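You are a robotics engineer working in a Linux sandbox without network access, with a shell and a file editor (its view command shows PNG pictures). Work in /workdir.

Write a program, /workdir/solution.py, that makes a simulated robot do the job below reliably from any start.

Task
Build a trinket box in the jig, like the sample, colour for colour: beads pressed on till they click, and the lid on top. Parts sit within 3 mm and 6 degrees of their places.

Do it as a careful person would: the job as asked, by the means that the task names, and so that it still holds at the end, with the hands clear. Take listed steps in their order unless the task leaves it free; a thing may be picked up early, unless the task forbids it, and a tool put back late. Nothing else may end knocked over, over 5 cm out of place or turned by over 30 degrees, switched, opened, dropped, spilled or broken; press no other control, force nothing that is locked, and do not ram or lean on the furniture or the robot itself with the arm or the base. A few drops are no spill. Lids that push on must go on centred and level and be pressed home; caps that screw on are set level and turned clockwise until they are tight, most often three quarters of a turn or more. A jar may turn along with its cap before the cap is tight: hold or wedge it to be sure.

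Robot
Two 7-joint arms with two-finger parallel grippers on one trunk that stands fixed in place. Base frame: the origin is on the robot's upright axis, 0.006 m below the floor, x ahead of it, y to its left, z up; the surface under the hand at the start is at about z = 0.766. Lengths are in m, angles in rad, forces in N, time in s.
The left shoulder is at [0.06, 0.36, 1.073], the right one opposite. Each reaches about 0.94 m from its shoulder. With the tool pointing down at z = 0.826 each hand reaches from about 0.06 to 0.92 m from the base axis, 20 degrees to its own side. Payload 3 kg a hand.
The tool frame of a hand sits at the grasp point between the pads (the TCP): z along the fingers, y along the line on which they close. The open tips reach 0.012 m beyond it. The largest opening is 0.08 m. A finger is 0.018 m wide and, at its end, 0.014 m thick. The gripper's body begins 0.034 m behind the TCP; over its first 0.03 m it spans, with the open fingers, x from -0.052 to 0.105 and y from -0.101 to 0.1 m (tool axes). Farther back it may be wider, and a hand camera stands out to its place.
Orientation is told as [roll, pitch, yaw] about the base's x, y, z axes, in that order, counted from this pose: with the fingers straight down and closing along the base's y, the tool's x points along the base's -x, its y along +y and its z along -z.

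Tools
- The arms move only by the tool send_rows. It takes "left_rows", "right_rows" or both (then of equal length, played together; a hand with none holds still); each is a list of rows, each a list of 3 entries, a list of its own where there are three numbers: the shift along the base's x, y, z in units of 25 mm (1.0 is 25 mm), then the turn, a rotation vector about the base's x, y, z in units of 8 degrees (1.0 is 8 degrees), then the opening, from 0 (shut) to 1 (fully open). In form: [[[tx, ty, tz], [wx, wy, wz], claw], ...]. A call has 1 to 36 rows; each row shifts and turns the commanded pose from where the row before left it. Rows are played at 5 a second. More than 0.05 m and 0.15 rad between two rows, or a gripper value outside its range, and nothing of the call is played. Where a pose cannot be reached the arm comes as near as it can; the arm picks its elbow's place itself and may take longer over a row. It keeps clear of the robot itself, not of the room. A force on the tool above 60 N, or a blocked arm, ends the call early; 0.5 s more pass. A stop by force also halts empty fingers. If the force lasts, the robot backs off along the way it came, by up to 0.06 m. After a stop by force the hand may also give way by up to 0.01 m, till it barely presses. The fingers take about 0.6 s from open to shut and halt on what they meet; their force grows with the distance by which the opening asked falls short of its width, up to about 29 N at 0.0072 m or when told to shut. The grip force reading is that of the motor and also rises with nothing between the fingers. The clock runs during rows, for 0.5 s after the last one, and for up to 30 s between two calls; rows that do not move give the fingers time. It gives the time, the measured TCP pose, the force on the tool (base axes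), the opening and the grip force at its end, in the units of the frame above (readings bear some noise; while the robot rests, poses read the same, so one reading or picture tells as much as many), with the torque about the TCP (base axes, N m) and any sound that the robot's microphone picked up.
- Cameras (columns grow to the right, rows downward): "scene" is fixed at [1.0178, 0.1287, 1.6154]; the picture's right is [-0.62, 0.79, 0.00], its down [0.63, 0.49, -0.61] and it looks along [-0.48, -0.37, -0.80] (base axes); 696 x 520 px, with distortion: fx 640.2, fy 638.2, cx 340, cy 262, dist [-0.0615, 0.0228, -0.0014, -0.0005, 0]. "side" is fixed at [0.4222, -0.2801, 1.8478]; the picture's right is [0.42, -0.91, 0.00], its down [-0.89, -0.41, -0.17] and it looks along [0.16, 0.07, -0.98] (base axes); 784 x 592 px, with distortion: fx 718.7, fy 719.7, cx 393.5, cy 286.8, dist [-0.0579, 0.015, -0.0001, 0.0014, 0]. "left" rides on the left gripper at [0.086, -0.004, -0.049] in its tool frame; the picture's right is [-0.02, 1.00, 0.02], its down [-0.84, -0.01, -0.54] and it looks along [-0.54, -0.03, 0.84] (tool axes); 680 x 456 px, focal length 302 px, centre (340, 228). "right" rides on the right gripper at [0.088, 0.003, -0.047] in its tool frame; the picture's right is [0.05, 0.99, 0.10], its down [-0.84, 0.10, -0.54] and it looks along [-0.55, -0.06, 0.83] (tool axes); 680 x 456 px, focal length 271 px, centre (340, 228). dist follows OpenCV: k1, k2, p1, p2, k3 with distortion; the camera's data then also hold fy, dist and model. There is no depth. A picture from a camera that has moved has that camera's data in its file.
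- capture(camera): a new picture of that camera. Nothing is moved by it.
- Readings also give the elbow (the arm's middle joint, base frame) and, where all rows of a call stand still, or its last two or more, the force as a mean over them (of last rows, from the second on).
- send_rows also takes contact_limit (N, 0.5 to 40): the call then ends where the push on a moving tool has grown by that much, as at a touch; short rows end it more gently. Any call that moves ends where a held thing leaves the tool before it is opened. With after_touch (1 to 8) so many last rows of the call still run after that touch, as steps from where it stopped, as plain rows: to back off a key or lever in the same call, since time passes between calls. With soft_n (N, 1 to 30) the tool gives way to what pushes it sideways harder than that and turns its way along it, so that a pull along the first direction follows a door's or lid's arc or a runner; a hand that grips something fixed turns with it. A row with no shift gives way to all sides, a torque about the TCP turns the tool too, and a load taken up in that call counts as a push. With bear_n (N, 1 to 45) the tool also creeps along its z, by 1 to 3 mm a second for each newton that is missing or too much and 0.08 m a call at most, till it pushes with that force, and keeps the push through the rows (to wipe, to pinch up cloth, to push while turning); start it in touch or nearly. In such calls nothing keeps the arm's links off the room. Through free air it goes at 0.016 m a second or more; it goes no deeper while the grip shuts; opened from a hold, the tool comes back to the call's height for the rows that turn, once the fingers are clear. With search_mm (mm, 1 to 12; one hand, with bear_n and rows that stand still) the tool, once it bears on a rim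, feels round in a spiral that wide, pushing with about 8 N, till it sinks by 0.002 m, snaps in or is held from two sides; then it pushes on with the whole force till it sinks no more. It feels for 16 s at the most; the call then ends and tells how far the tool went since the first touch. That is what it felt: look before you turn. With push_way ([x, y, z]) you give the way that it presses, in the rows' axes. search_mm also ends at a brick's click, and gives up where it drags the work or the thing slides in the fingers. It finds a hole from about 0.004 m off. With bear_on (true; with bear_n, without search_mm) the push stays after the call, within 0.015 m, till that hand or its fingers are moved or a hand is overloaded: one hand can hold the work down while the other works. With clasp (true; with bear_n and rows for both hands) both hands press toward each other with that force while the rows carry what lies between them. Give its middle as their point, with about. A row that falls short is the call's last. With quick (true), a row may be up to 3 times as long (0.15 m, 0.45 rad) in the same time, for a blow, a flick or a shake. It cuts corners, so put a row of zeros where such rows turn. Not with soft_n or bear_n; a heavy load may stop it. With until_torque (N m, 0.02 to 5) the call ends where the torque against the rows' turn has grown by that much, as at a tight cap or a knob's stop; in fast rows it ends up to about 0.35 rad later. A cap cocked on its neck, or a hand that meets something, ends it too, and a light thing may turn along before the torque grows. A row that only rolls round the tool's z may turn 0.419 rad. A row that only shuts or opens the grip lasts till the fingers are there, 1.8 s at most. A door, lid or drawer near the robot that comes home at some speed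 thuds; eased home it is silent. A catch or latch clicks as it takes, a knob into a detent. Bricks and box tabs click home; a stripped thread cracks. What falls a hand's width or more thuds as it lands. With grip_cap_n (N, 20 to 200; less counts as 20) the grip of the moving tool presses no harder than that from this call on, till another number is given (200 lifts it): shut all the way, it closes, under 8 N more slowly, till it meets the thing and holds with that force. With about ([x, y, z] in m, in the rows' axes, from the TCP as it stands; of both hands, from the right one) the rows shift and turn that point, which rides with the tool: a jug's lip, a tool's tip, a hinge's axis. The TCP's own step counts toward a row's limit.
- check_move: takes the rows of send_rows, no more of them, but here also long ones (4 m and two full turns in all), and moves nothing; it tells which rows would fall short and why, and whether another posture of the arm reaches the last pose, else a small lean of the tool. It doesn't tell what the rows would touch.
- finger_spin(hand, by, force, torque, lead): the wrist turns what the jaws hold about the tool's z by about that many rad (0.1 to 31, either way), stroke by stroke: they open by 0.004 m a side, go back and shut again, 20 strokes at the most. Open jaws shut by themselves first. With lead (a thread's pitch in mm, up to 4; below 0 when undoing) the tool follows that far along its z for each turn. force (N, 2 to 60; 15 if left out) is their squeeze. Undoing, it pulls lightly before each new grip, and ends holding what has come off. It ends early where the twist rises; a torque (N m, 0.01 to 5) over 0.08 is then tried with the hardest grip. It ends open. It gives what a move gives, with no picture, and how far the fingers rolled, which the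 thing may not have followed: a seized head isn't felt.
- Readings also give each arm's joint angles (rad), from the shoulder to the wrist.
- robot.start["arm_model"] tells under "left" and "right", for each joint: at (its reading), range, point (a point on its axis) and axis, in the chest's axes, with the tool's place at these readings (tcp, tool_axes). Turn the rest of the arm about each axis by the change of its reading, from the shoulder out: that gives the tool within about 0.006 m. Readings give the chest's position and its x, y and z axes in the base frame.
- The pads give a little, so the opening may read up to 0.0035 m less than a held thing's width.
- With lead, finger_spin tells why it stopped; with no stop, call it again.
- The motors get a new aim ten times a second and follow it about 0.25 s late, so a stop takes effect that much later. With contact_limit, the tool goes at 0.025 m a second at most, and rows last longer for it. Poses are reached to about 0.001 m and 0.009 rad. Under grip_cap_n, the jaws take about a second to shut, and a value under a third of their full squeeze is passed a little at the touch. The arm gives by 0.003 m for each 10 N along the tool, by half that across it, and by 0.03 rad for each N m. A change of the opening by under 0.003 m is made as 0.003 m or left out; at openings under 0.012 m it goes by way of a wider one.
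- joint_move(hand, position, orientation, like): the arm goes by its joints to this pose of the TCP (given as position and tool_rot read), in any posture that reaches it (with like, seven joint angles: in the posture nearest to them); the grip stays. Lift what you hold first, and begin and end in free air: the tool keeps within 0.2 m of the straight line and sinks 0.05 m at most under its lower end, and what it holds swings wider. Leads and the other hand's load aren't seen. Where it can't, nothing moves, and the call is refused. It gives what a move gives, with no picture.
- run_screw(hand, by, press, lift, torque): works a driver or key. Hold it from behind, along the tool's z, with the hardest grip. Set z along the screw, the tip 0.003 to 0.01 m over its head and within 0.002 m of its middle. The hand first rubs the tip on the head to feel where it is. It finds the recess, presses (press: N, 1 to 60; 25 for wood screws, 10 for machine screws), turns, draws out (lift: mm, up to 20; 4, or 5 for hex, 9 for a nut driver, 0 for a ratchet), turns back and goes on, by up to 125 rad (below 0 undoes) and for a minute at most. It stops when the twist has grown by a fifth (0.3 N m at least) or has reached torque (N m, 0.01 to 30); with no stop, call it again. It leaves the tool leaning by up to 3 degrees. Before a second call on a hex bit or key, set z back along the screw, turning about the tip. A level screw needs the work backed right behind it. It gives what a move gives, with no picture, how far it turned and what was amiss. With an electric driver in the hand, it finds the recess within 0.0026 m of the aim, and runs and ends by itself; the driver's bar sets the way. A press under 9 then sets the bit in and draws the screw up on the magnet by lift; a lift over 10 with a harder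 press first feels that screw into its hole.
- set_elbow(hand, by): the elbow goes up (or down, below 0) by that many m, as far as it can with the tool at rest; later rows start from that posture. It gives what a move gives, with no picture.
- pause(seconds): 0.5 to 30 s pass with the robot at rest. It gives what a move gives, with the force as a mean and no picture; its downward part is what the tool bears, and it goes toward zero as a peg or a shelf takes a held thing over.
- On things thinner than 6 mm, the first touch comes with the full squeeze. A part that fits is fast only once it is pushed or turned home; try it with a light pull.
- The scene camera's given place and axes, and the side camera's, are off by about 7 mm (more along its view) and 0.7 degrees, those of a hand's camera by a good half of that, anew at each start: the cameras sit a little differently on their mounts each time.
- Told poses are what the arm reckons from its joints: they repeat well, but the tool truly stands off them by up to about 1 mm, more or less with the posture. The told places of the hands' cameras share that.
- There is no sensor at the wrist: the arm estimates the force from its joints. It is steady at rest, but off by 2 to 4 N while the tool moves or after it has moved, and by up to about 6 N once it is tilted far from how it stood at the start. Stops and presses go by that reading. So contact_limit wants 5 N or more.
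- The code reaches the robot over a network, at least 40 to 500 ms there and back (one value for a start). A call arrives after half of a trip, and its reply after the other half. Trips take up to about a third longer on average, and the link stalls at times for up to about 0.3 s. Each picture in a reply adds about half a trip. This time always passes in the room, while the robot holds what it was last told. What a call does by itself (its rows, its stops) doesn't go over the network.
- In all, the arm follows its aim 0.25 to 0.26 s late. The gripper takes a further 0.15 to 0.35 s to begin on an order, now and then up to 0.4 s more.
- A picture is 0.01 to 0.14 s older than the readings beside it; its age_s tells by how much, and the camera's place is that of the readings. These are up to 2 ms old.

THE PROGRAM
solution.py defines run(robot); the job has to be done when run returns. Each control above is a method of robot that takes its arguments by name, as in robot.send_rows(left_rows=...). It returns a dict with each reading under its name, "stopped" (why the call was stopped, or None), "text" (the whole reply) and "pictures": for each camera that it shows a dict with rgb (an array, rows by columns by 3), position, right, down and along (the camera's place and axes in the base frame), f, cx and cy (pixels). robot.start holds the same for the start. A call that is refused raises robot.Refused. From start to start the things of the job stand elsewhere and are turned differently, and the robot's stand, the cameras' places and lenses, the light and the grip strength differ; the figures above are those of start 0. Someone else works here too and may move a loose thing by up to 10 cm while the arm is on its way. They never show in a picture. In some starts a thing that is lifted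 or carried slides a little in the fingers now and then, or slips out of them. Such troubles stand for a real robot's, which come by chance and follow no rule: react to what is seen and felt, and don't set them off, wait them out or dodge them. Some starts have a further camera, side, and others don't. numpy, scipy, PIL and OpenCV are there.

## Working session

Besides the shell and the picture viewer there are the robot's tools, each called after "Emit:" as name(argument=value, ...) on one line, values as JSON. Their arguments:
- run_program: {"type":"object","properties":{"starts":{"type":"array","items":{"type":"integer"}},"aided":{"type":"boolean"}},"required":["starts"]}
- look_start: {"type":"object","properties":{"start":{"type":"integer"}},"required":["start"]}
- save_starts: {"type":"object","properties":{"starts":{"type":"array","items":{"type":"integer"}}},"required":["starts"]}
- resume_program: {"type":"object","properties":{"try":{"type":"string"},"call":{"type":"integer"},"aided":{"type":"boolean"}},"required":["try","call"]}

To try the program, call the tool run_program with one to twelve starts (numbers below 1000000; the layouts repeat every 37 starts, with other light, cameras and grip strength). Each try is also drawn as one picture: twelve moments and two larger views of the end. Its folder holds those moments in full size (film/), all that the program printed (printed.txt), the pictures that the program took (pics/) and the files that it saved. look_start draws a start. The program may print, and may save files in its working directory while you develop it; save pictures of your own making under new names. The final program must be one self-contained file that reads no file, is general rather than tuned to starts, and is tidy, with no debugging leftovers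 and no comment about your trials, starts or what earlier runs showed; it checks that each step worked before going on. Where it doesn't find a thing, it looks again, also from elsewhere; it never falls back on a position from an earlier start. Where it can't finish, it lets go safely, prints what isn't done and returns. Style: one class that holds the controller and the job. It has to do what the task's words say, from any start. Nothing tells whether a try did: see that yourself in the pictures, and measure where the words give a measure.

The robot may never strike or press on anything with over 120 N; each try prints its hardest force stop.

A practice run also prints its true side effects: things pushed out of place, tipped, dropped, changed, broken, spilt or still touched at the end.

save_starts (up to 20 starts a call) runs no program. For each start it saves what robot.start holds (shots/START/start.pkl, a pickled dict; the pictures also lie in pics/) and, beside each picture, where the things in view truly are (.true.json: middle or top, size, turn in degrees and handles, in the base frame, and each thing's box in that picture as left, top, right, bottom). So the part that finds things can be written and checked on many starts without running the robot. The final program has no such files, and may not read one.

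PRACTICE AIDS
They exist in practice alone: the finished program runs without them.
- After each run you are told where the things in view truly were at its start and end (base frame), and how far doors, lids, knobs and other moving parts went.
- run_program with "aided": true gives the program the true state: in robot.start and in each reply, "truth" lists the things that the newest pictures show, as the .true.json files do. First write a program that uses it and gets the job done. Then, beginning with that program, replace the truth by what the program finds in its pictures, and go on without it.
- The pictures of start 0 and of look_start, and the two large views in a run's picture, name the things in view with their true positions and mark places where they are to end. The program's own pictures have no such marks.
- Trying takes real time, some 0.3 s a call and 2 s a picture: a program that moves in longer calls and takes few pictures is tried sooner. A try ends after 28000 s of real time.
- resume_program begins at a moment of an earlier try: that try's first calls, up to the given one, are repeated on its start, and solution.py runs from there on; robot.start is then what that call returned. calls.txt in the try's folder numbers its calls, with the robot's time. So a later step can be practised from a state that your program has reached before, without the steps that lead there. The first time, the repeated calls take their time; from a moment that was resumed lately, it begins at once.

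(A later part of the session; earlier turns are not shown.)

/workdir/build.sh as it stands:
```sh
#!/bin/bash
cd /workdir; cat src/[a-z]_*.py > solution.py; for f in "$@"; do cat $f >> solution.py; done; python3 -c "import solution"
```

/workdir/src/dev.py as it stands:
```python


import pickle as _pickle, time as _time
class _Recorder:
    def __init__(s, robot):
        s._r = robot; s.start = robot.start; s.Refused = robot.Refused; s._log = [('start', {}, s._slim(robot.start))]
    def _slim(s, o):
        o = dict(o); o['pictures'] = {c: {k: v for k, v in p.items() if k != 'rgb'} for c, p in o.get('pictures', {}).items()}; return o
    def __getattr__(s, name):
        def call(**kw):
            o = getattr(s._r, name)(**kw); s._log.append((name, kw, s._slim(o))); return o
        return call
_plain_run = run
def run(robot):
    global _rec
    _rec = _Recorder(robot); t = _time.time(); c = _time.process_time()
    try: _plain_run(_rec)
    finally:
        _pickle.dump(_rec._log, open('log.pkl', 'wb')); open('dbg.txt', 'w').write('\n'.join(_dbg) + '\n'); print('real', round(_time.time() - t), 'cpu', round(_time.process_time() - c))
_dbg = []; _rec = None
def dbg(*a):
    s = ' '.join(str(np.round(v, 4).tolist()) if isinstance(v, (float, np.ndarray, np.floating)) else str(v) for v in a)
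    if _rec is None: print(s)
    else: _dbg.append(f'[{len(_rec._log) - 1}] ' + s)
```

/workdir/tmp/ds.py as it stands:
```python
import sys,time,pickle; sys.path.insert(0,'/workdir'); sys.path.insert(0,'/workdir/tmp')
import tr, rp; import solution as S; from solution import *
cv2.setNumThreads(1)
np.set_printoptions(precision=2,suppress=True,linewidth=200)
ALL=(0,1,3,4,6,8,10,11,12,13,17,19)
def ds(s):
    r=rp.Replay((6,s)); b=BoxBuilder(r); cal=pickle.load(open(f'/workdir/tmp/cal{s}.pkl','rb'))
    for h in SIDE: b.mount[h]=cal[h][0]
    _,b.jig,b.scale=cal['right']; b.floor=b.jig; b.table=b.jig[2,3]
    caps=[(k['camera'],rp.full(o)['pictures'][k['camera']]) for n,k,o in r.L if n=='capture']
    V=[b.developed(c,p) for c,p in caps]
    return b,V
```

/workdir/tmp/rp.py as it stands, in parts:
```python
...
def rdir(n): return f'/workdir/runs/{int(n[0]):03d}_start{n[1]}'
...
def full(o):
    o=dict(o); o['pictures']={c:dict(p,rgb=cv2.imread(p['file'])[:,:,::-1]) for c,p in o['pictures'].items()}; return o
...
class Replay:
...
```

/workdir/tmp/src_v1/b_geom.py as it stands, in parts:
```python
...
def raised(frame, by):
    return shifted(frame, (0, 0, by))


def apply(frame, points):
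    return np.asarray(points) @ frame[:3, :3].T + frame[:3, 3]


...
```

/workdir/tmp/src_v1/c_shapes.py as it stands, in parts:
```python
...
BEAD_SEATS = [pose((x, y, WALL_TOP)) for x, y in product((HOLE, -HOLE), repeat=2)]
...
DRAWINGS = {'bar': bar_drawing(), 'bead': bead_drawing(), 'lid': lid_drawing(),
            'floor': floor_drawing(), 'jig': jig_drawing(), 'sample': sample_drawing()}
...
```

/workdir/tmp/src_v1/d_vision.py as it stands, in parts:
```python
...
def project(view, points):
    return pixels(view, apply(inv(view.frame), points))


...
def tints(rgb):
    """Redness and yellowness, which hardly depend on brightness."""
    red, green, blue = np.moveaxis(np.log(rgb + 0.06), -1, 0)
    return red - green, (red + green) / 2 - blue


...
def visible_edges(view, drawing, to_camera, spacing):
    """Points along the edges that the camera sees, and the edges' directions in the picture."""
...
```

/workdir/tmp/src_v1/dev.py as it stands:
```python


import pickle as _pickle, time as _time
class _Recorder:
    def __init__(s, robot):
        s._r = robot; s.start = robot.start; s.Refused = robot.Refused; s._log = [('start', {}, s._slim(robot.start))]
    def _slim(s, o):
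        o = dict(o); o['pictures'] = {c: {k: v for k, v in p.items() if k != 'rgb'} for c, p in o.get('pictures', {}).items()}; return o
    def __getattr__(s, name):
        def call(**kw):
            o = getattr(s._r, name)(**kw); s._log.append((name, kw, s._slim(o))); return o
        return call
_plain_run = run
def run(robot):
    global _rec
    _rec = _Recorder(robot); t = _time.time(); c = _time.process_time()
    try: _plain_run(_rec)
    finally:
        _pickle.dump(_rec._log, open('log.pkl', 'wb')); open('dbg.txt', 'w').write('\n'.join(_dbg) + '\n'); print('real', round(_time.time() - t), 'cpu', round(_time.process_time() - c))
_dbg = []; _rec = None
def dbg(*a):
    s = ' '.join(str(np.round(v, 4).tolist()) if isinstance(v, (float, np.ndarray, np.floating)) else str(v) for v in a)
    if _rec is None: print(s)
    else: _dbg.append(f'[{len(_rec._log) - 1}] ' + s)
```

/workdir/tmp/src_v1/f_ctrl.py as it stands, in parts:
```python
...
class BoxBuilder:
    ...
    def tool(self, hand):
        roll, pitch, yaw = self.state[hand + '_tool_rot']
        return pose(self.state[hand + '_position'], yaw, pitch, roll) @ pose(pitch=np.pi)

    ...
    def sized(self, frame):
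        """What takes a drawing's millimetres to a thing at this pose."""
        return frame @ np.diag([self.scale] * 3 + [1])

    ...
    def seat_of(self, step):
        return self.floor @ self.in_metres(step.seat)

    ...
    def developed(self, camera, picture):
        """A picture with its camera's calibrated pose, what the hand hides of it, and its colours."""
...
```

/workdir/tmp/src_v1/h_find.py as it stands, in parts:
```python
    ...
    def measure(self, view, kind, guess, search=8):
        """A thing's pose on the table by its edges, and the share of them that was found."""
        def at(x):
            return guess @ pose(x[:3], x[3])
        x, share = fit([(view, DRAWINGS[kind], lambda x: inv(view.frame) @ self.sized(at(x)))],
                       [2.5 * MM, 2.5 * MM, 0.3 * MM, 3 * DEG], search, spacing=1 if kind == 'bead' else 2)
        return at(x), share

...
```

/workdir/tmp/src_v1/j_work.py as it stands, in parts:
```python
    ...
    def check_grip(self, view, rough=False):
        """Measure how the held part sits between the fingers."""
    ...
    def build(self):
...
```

View /workdir/tmp/m.png

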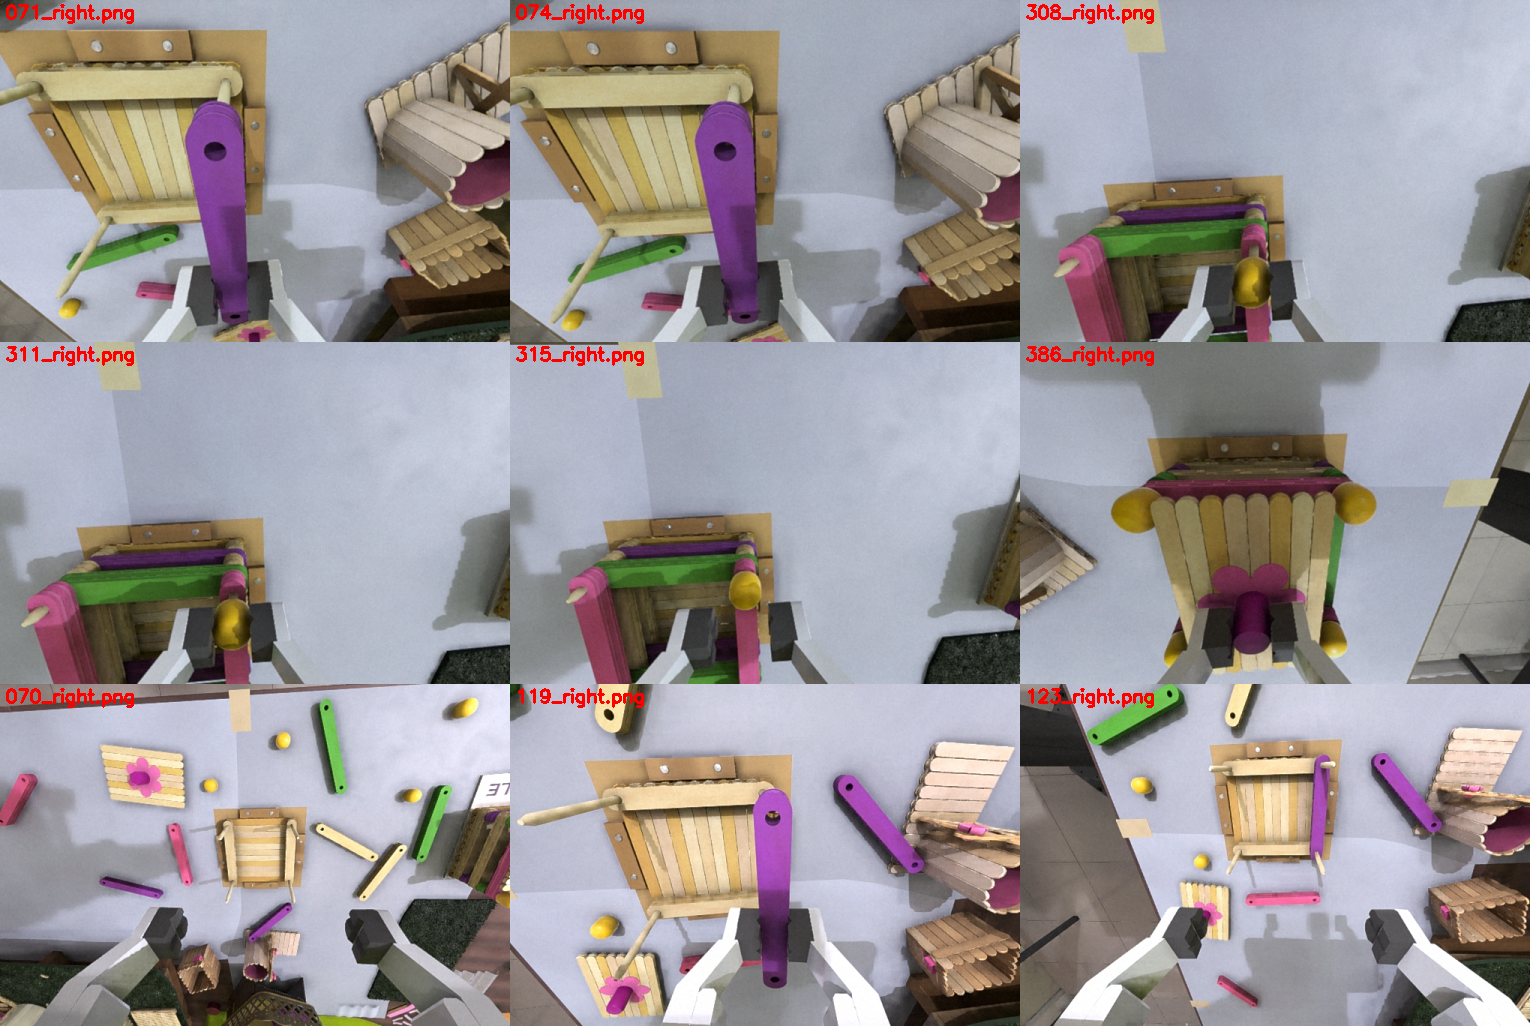

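```bash
cd /workdir && cat > tmp/t9.py <<'EOF'
from ds import *
ims=[]
for s,idx in ((22,(194,196,228,230,262,264,268,300)),(1,(217,219,251,253,287,289,321,323))):
    L=rp.log((9,s)); row=[];row2=[]
    for i in idx:
        p=rp.full(L[i][2])['pictures']['right']; im=p['rgb'][325:440,265:385]
        row.append(im[:,:,::-1]); r,y=tints(cv2.GaussianBlur(im.astype(np.float32),(0,0),0.7)/180)
        row2.append(np.repeat(np.clip(y*130+60,0,255).astype(np.uint8)[...,None],3,2))
    ims+=[np.hstack(row),np.hstack(row2)]
cv2.imwrite('tmp/m.png',cv2.resize(np.vstack(ims),None,fx=1.7,fy=1.7,interpolation=cv2.INTER_CUBIC))
EOF
python3 tmp/t9.py
```

```text
(no output)
```

View /workdir/tmp/m.png

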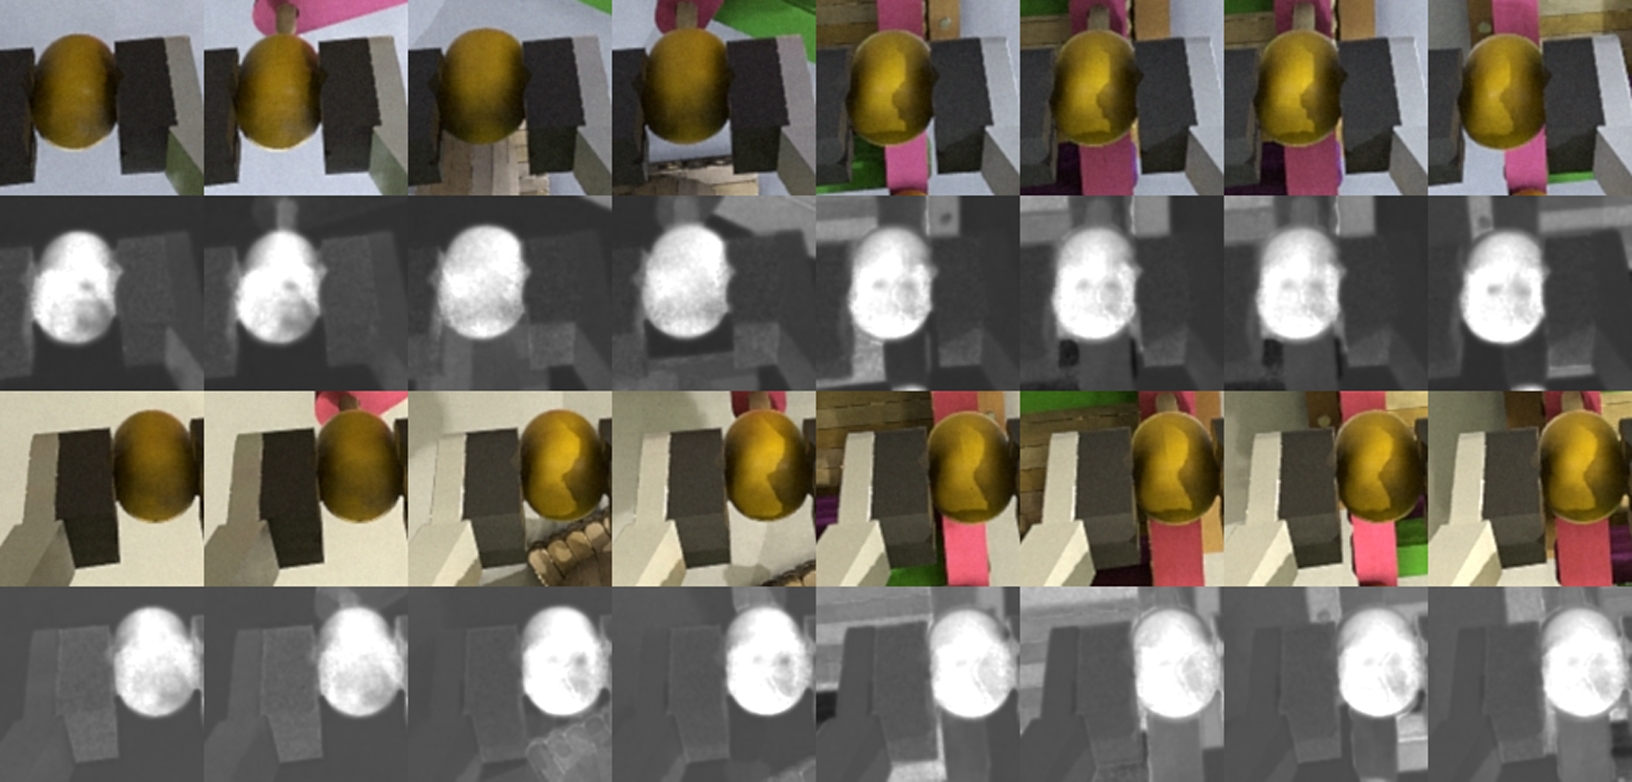

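```bash
cd /workdir && cat >> src/dev.py <<'EOF'
import copy as _copy
_plain_look = BoxBuilder.look
def _snap(b):
    d = {k: v for k, v in vars(b).items() if k in ('mount', 'scale', 'table', 'jig', 'floor', 'sample', 'held', 'built', 'claw', 'aim', 'working')}
    d = _copy.deepcopy(d); d['loose'] = [dict(vars(p), view=None) for p in b.loose]; d['clutter'] = b.clutter
    d['state'] = {k: v for k, v in b.state.items() if k != 'pictures'}
    return d
def _look(b, camera):
    v = _plain_look(b, camera)
    if _rec is not None: _rec._log[-1][2]['snap'] = _snap(b)
    elif hasattr(b.robot, 'L') and isinstance(b.robot.L, list): b.robot.L[b.robot.i][2]['snap'] = _snap(b)
    return v
BoxBuilder.look = _look
EOF
cat >> tmp/ds.py <<'EOF'
import copy,os
_LC={}
def LOG(run,s):
    if (run,s) not in _LC: _LC[run,s]=rp.log((run,s))
    return _LC[run,s]
def at(run,s,i):
    "builder and view as at capture number i"
    L=LOG(run,s); b=BoxBuilder(Record(start=rp.full(L[0][2]))); d=copy.deepcopy(L[i][2]['snap']); d['loose']=[Record(**p) for p in d['loose']]
    vars(b).update(d); c=L[i][1]['camera']; return b,b.developed(c,rp.full(L[i][2])['pictures'][c])
def caps(run,s): return [i for i,l in enumerate(LOG(run,s)) if 'snap' in l[2]]
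def overlay(v,items,size=None,centre=None,z=3):
    "items: (drawing, drawing->world)"
    im=cv2.resize(np.clip(v.rgb[:,:,::-1],0,255).astype(np.uint8),None,fx=z,fy=z,interpolation=cv2.INTER_CUBIC); A=[]
    for (d,T),col in zip(items,[(255,0,0),(0,0,255),(0,255,255)]*9):
        P,_=visible_edges(v,d,inv(v.frame)@T,1.5); uv=project(v,apply(T,P)); A.append(uv)
        for u in uv: cv2.circle(im,tuple(((u+0.5)*z-0.5).round().astype(int).tolist()),1,col,-1)
    if size:
        c=(np.vstack(A).mean(0) if centre is None else np.array(centre))*z; im=cv2.getRectSubPix(im,(int(size[0]*z),int(size[1]*z)),tuple(map(float,c)))
    return im
def sheet(ims,cols):
    ims=list(ims)
    while len(ims)%cols: ims.append(ims[0]*0)
    cv2.imwrite('/workdir/tmp/m.png',np.vstack([np.hstack(ims[i:i+cols]) for i in range(0,len(ims),cols)]))
def quiet(): S.dbg=lambda *a:None
EOF
cat > tmp/show.py <<'EOF'
# show.py cols scale run:start:i,i,i ...
from ds import *
ims=[]; sc=float(sys.argv[2])
for a in sys.argv[3:]:
    r,s,I=a.split(':')
    for i in map(int,I.split(',')):
        L=LOG(int(r),int(s))
        while L[i][0]!='capture': i+=1
        im=cv2.resize(cv2.imread(list(L[i][2]['pictures'].values())[0]['file']),(int(680*sc),int(456*sc)),interpolation=cv2.INTER_AREA); cv2.putText(im,f'{s}:{i}',(5,18),0,0.6,(0,0,255),2); ims.append(im)
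sheet(ims,int(sys.argv[1]))
EOF
./build.sh src/dev.py
cat > tmp/resnap.py <<'EOF'
from ds import *
quiet(); s=int(sys.argv[1]); r=rp.Replay((9,s))
try: BoxBuilder(r).build()
except rp.End: pass
pickle.dump(r.L,open(rp.rdir((9,s))+'/log.pkl','wb')); print(r.i,len(r.L))
EOF
cd tmp; (python3 resnap.py 22 & python3 resnap.py 1; wait)
cat > t10.py <<'EOF'
from ds import *
quiet(); ims=[]
for s,idx in ((22,(194,228,264,300,203)),(1,(217,251,289,323,226))):
    for i in idx:
        b,v=at(9,s,i)
        if b.held:
            f=list(v.in_front); b.check_grip(v,True); v.in_front=f; T=v.tool@b.held.pose
        else: T,_=b.measure(v,'bead',raised(b.seat_of(Record(seat=BEAD_SEATS[0])),0.001))
        ims.append(overlay(v,[(DRAWINGS['bead'],b.sized(T))],(75,90),z=4))
sheet(ims,5)
EOF
python3 t10.py
```

```text
350 351
0 the fingers missed the bar
367 368
```

View /workdir/tmp/m.png

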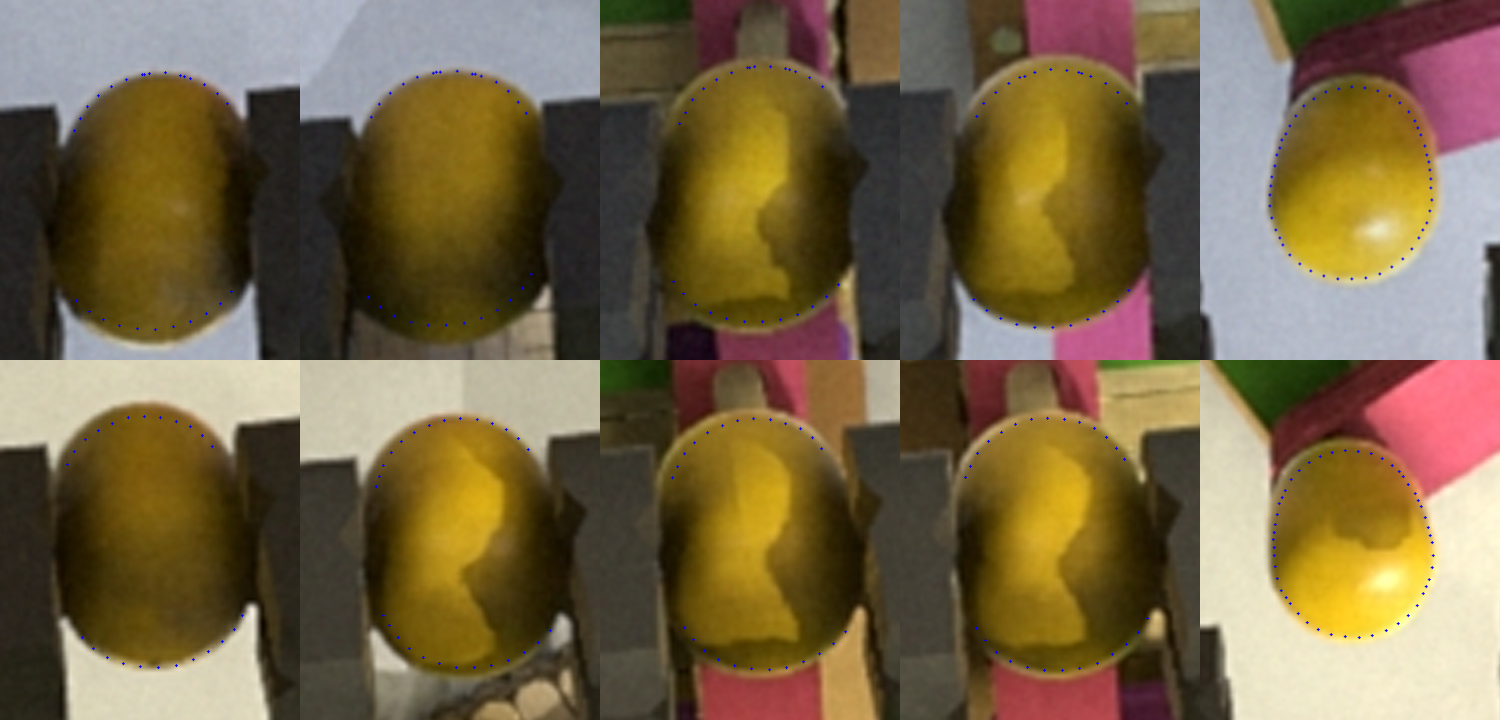

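```bash
cd /workdir && wc -l src/*.py && cat src/a_head.py src/b_geom.py src/c_shapes.py
```

```text
   53 src/a_head.py
   61 src/b_geom.py
  101 src/c_shapes.py
  266 src/d_vision.py
   37 src/dev.py
  116 src/e_arm.py
  170 src/f_ctrl.py
   35 src/g_calib.py
  149 src/h_find.py
  107 src/i_plan.py
  180 src/j_work.py
 1275 total
"""Build the trinket box in the jig: bars on the dowels in the sample's order, beads, lid.

Things are found by colour and measured by fitting their edges in the hand cameras' pictures.
The hand cameras are first calibrated on the jig, which also gives the table's height and the
size of the kit. Lengths are in metres, except in the kit's drawings, which are in millimetres.
"""
from itertools import permutations, product
from types import SimpleNamespace as Record

import cv2
import numpy as np
from numpy.linalg import inv, norm
from scipy.ndimage import gaussian_filter1d
from scipy.optimize import least_squares
from scipy.spatial import cKDTree
from scipy.spatial.transform import Rotation

MM = 0.001
DEG = np.pi / 180

# The robot.
SIDE = {'right': -1, 'left': 1}
ARM_LENGTH = 0.7185         # shoulder to wrist, nearly stretched
WRIST_OFFSET = 0.088        # wrist to the tool's axis
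TOOL_LENGTH = 0.207         # wrist to TCP along that axis
TWIST_RANGE = (-3.55, 1.98)  # of the last joint, less a margin
FULL_GAP = 0.08
ROW_SHIFT, ROW_TURN, MAX_ROWS = 0.025, 8 * DEG, 36

# The room.
ROUGH_TABLE = 0.766
WORK_AREA = ((0.36, 1.0), (-0.8, 0.56))
TRAVEL_HEIGHT = 0.135       # of the TCP over the table: clears the dowels and the sample
CLUTTER_HEIGHT = 0.085      # taken for whatever stands behind the jig
PAPER = ((-0.175, 0.06), (-0.36, 0.25))     # where parts may be laid down, from the jig's middle

# The way of working.
SIGHT = 1.35                # how far to the side a camera sees things well, in camera heights
HOVER = 0.004               # of a part over the dowels' tips, where it is lined up
TIP_DEPTH = 0.004           # how far a tilted bar goes onto the dowels
RELEASE = 0.005             # how much wider than a part the fingers open to let it go
NEAR_JIG = 0.14             # parts nearer than this may be walled in as the box grows
DETOUR = 6                  # the cost of laying a part down and taking it anew

# The kit, in millimetres at its nominal size.
COLOURS = ('purple', 'plain', 'green', 'pink')
BAR_LENGTH, BAR_WIDTH, BAR_HEIGHT = 114, 14.3, 12
HOLE = 48                   # holes from a bar's middle, dowels from the floor's centre lines
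FLOOR_TOP, SILL_TOP, WALL_TOP, DOWEL_TOP = 6, 18, 66, 76.3
BOARD = 72                  # half the side of the jig's board
BEAD_RADIUS, BEAD_HEIGHT = 8.7, 17
LID_WIDTH, LID_CLEAT, LID_TOP, KNOB_RADIUS, KNOB_TOP = 74, 3, 9.1, 8.6, 30
CARD = 2                    # thickness of what the sample stands on


# ---------------------------------------------------------------- poses

def pose(at=(0, 0, 0), yaw=0.0, pitch=0.0, roll=0.0):
    """A 4 x 4 pose: rolled about x, pitched about y, turned about z, then shifted."""
    (ca, cb, cc), (sa, sb, sc) = np.cos([yaw, pitch, roll]), np.sin([yaw, pitch, roll])
    return np.array([[ca * cb, ca * sb * sc - sa * cc, ca * sb * cc + sa * sc, at[0]],
                     [sa * cb, sa * sb * sc + ca * cc, sa * sb * cc - ca * sc, at[1]],
                     [-sb, cb * sc, cb * cc, at[2]],
                     [0, 0, 0, 1.0]])


def nudge(step):
    """The pose for a step [x, y, z, roll, pitch, yaw]."""
    return pose(step[:3], step[5], step[4], step[3])


def shifted(frame, by):
    moved = frame.copy()
    moved[:3, 3] += by
    return moved


def raised(frame, by):
    return shifted(frame, (0, 0, by))


def apply(frame, points):
    return np.asarray(points) @ frame[:3, :3].T + frame[:3, 3]


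def yaw_of(frame):
    return np.arctan2(-frame[0, 1], frame[1, 1])


def tilt_of(frame):
    return np.arccos(np.clip(frame[2, 2], -1, 1))


def turn_between(a, b):
    return Rotation.from_matrix(b[:3, :3] @ a[:3, :3].T).as_rotvec()


def apart(a, b):
    """Distance of two poses along the table."""
    return norm(a[:2, 3] - b[:2, 3])


def wrapped(angle, period=2 * np.pi):
    return (angle + period / 2) % period - period / 2


def block(x, y, z, frame=np.eye(4)):
    """A box given by its spans in a frame, as (pose of its middle, half sizes)."""
    spans = np.array([x, y, z], float)
    return frame @ pose(spans.mean(1)), np.ptp(spans, axis=1) / 2


def corners(box, margin=0.0):
    return apply(box[0], (box[1] + margin) * np.array(list(product((-1, 1), repeat=3))))


# ---------------------------------------------------------------- drawings
# A drawing has edges that a camera can see, and solids (boxes) that hide edges and block the hand.
# An edge is a 'line' through its points, or the outline ('hull') of the convex body they span.

def ring(radius, z, stretch=0.0):
    """A closed level circle; with stretch, its two halves are drawn apart along x."""
    angle = (np.arange(25) + 0.5) * 15 * DEG
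    return np.c_[radius * np.cos(angle) + stretch * np.sign(np.cos(angle)),
                 radius * np.sin(angle), np.full(25, z)]


def turned(profile):
    return 'hull', np.vstack([ring(radius, z) for radius, z in profile])


def rectangle(x, y, z):
    return 'line', np.array([[x[i], y[j], z] for i, j in ((0, 0), (1, 0), (1, 1), (0, 1), (0, 0))], float)


def assembled(pieces):
    """One drawing from (drawing, pose) pairs."""
    return Record(edges=[(kind, apply(at, points)) for piece, at in pieces for kind, points in piece.edges],
                  solids=[(at @ middle, half) for piece, at in pieces for middle, half in piece.solids])


def bar_drawing(drilled=True):
    top = ring(BAR_WIDTH / 2, BAR_HEIGHT, (BAR_LENGTH - BAR_WIDTH) / 2)
    edges = [('line', top)]
    if drilled:
        edges += [('hull', np.vstack([top, top * (1, 1, 0)]))]
        edges += [('line', ring(2.55, BAR_HEIGHT) + (x, 0, 0)) for x in (-HOLE, HOLE)] * 3
    return Record(edges=edges, solids=[block((-55.5, 55.5), (-7.1, 7.1), (0, BAR_HEIGHT))])


def bead_drawing():
    profile = [(6.1, 0), (7.7, 2.2), (8.3, 5), (8.6, 8.5), (8.6, 12), (7.7, 14.6), (5, 16.6), (1, 17.6)]
    return Record(edges=[turned(profile)], solids=[block((-7, 7), (-7, 7), (0, 15))])


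def lid_drawing():
    half = LID_WIDTH / 2
    edges = [('line', np.array([[-52, y, LID_TOP], [52, y, LID_TOP]])) for y in (-half, half)]
    tip = np.roll(ring(4.7, LID_TOP, 52.2)[:24], 5, axis=0)[:10]
    edges += [('line', tip * (end, 1, 1) + (0, (stick - 3.5) * 9.14, 0)) for stick in range(8) for end in (-1, 1)]
    edges += [turned([(8.3, LID_TOP), (8.8, 26), (7.3, KNOB_TOP)])]
    return Record(edges=edges, solids=[block((-56, 56), (-half, half), (0, LID_TOP)),
                                       block((-6, 6), (-6, 6), (0, KNOB_TOP - 1))])


def floor_drawing():
    """The stick floor with its two sills, which run along x, and its four dowels."""
    seams = [('line', np.array([[x, -40, FLOOR_TOP], [x, 40, FLOOR_TOP]])) for x in (np.arange(10) - 4.5) * 10.22]
    sticks = Record(edges=seams, solids=[block((-56, 56), (-56, 56), (0, FLOOR_TOP))])
    dowel = Record(edges=[turned([(2.3, SILL_TOP), (2.3, 72), (0.85, DOWEL_TOP)])],
                   solids=[block((-1.5, 1.5), (-1.5, 1.5), (0, 72)), block((-0.5, 0.5), (-0.5, 0.5), (72, 76))])
    return assembled([(sticks, pose())]
                     + [(bar_drawing(drilled=False), pose((0, y, FLOOR_TOP))) for y in (-HOLE, HOLE)]
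                     + [(dowel, pose((x, y, 0))) for x, y in product((-HOLE, HOLE), repeat=2)])


def jig_drawing():
    span = (-BOARD, BOARD)
    board = Record(edges=[rectangle(span, span, 0.4)], solids=[block(span, span, (0, 0.3))])
    x, y = (58.3, BOARD), (-30.2, 30.2)
    fence = Record(edges=[rectangle(x, y, FLOOR_TOP)], solids=[block(x, y, (0, FLOOR_TOP))])
    return assembled([(board, pose())] + [(fence, pose(yaw=side * np.pi / 2)) for side in range(4)])


def bar_seat(layer, side):
    """Where a bar belongs on the floor; the lowest layer lies across the sills."""
    return pose(yaw=(layer + 1) % 2 * np.pi / 2) @ pose((0, side * HOLE, SILL_TOP + layer * BAR_HEIGHT))


BEAD_SEATS = [pose((x, y, WALL_TOP)) for x, y in product((HOLE, -HOLE), repeat=2)]
LID_SEAT = pose((0, 0, WALL_TOP - LID_CLEAT), np.pi / 2)


def sample_drawing():
    walls = Record(edges=[], solids=[block((-56, 56), (-56, 56), (0, WALL_TOP - 1))])
    return assembled([(walls, pose()), (lid_drawing(), LID_SEAT)] + [(bead_drawing(), seat) for seat in BEAD_SEATS])


DRAWINGS = {'bar': bar_drawing(), 'bead': bead_drawing(), 'lid': lid_drawing(),
            'floor': floor_drawing(), 'jig': jig_drawing(), 'sample': sample_drawing()}


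def finger_blocks(gap):
    """The fingers in the tool's frame: pad, elbow and root of each."""
    steps = ((0.009, 0, 0.014, -0.006, 0.012), (0.01, 0.009, 0.02, -0.014, -0.006), (0.011, 0.012, 0.026, -0.034, -0.014))
    return [block((-half, half), (side * (gap / 2 + inner), side * (gap / 2 + outer)), (back, front))
            for side in (-1, 1) for half, inner, outer, back, front in steps]


HAND_BLOCKS = [block((-0.019, 0.019), (-0.102, 0.102), (-0.06, -0.034)),     # gripper body
               block((-0.028, 0.028), (-0.104, 0.104), (-0.11, -0.055)),
               block((-0.053, -0.02), (-0.018, 0.018), (-0.082, -0.043)),    # box on its back
               block((0.07, 0.117), (-0.022, 0.022), (-0.085, -0.046)),      # camera
               block((0.02, 0.08), (-0.01, 0.01), (-0.1, -0.066)),           # its bracket
               block((-0.05, 0.05), (-0.05, 0.05), (-0.25, -0.1))]           # flange
```

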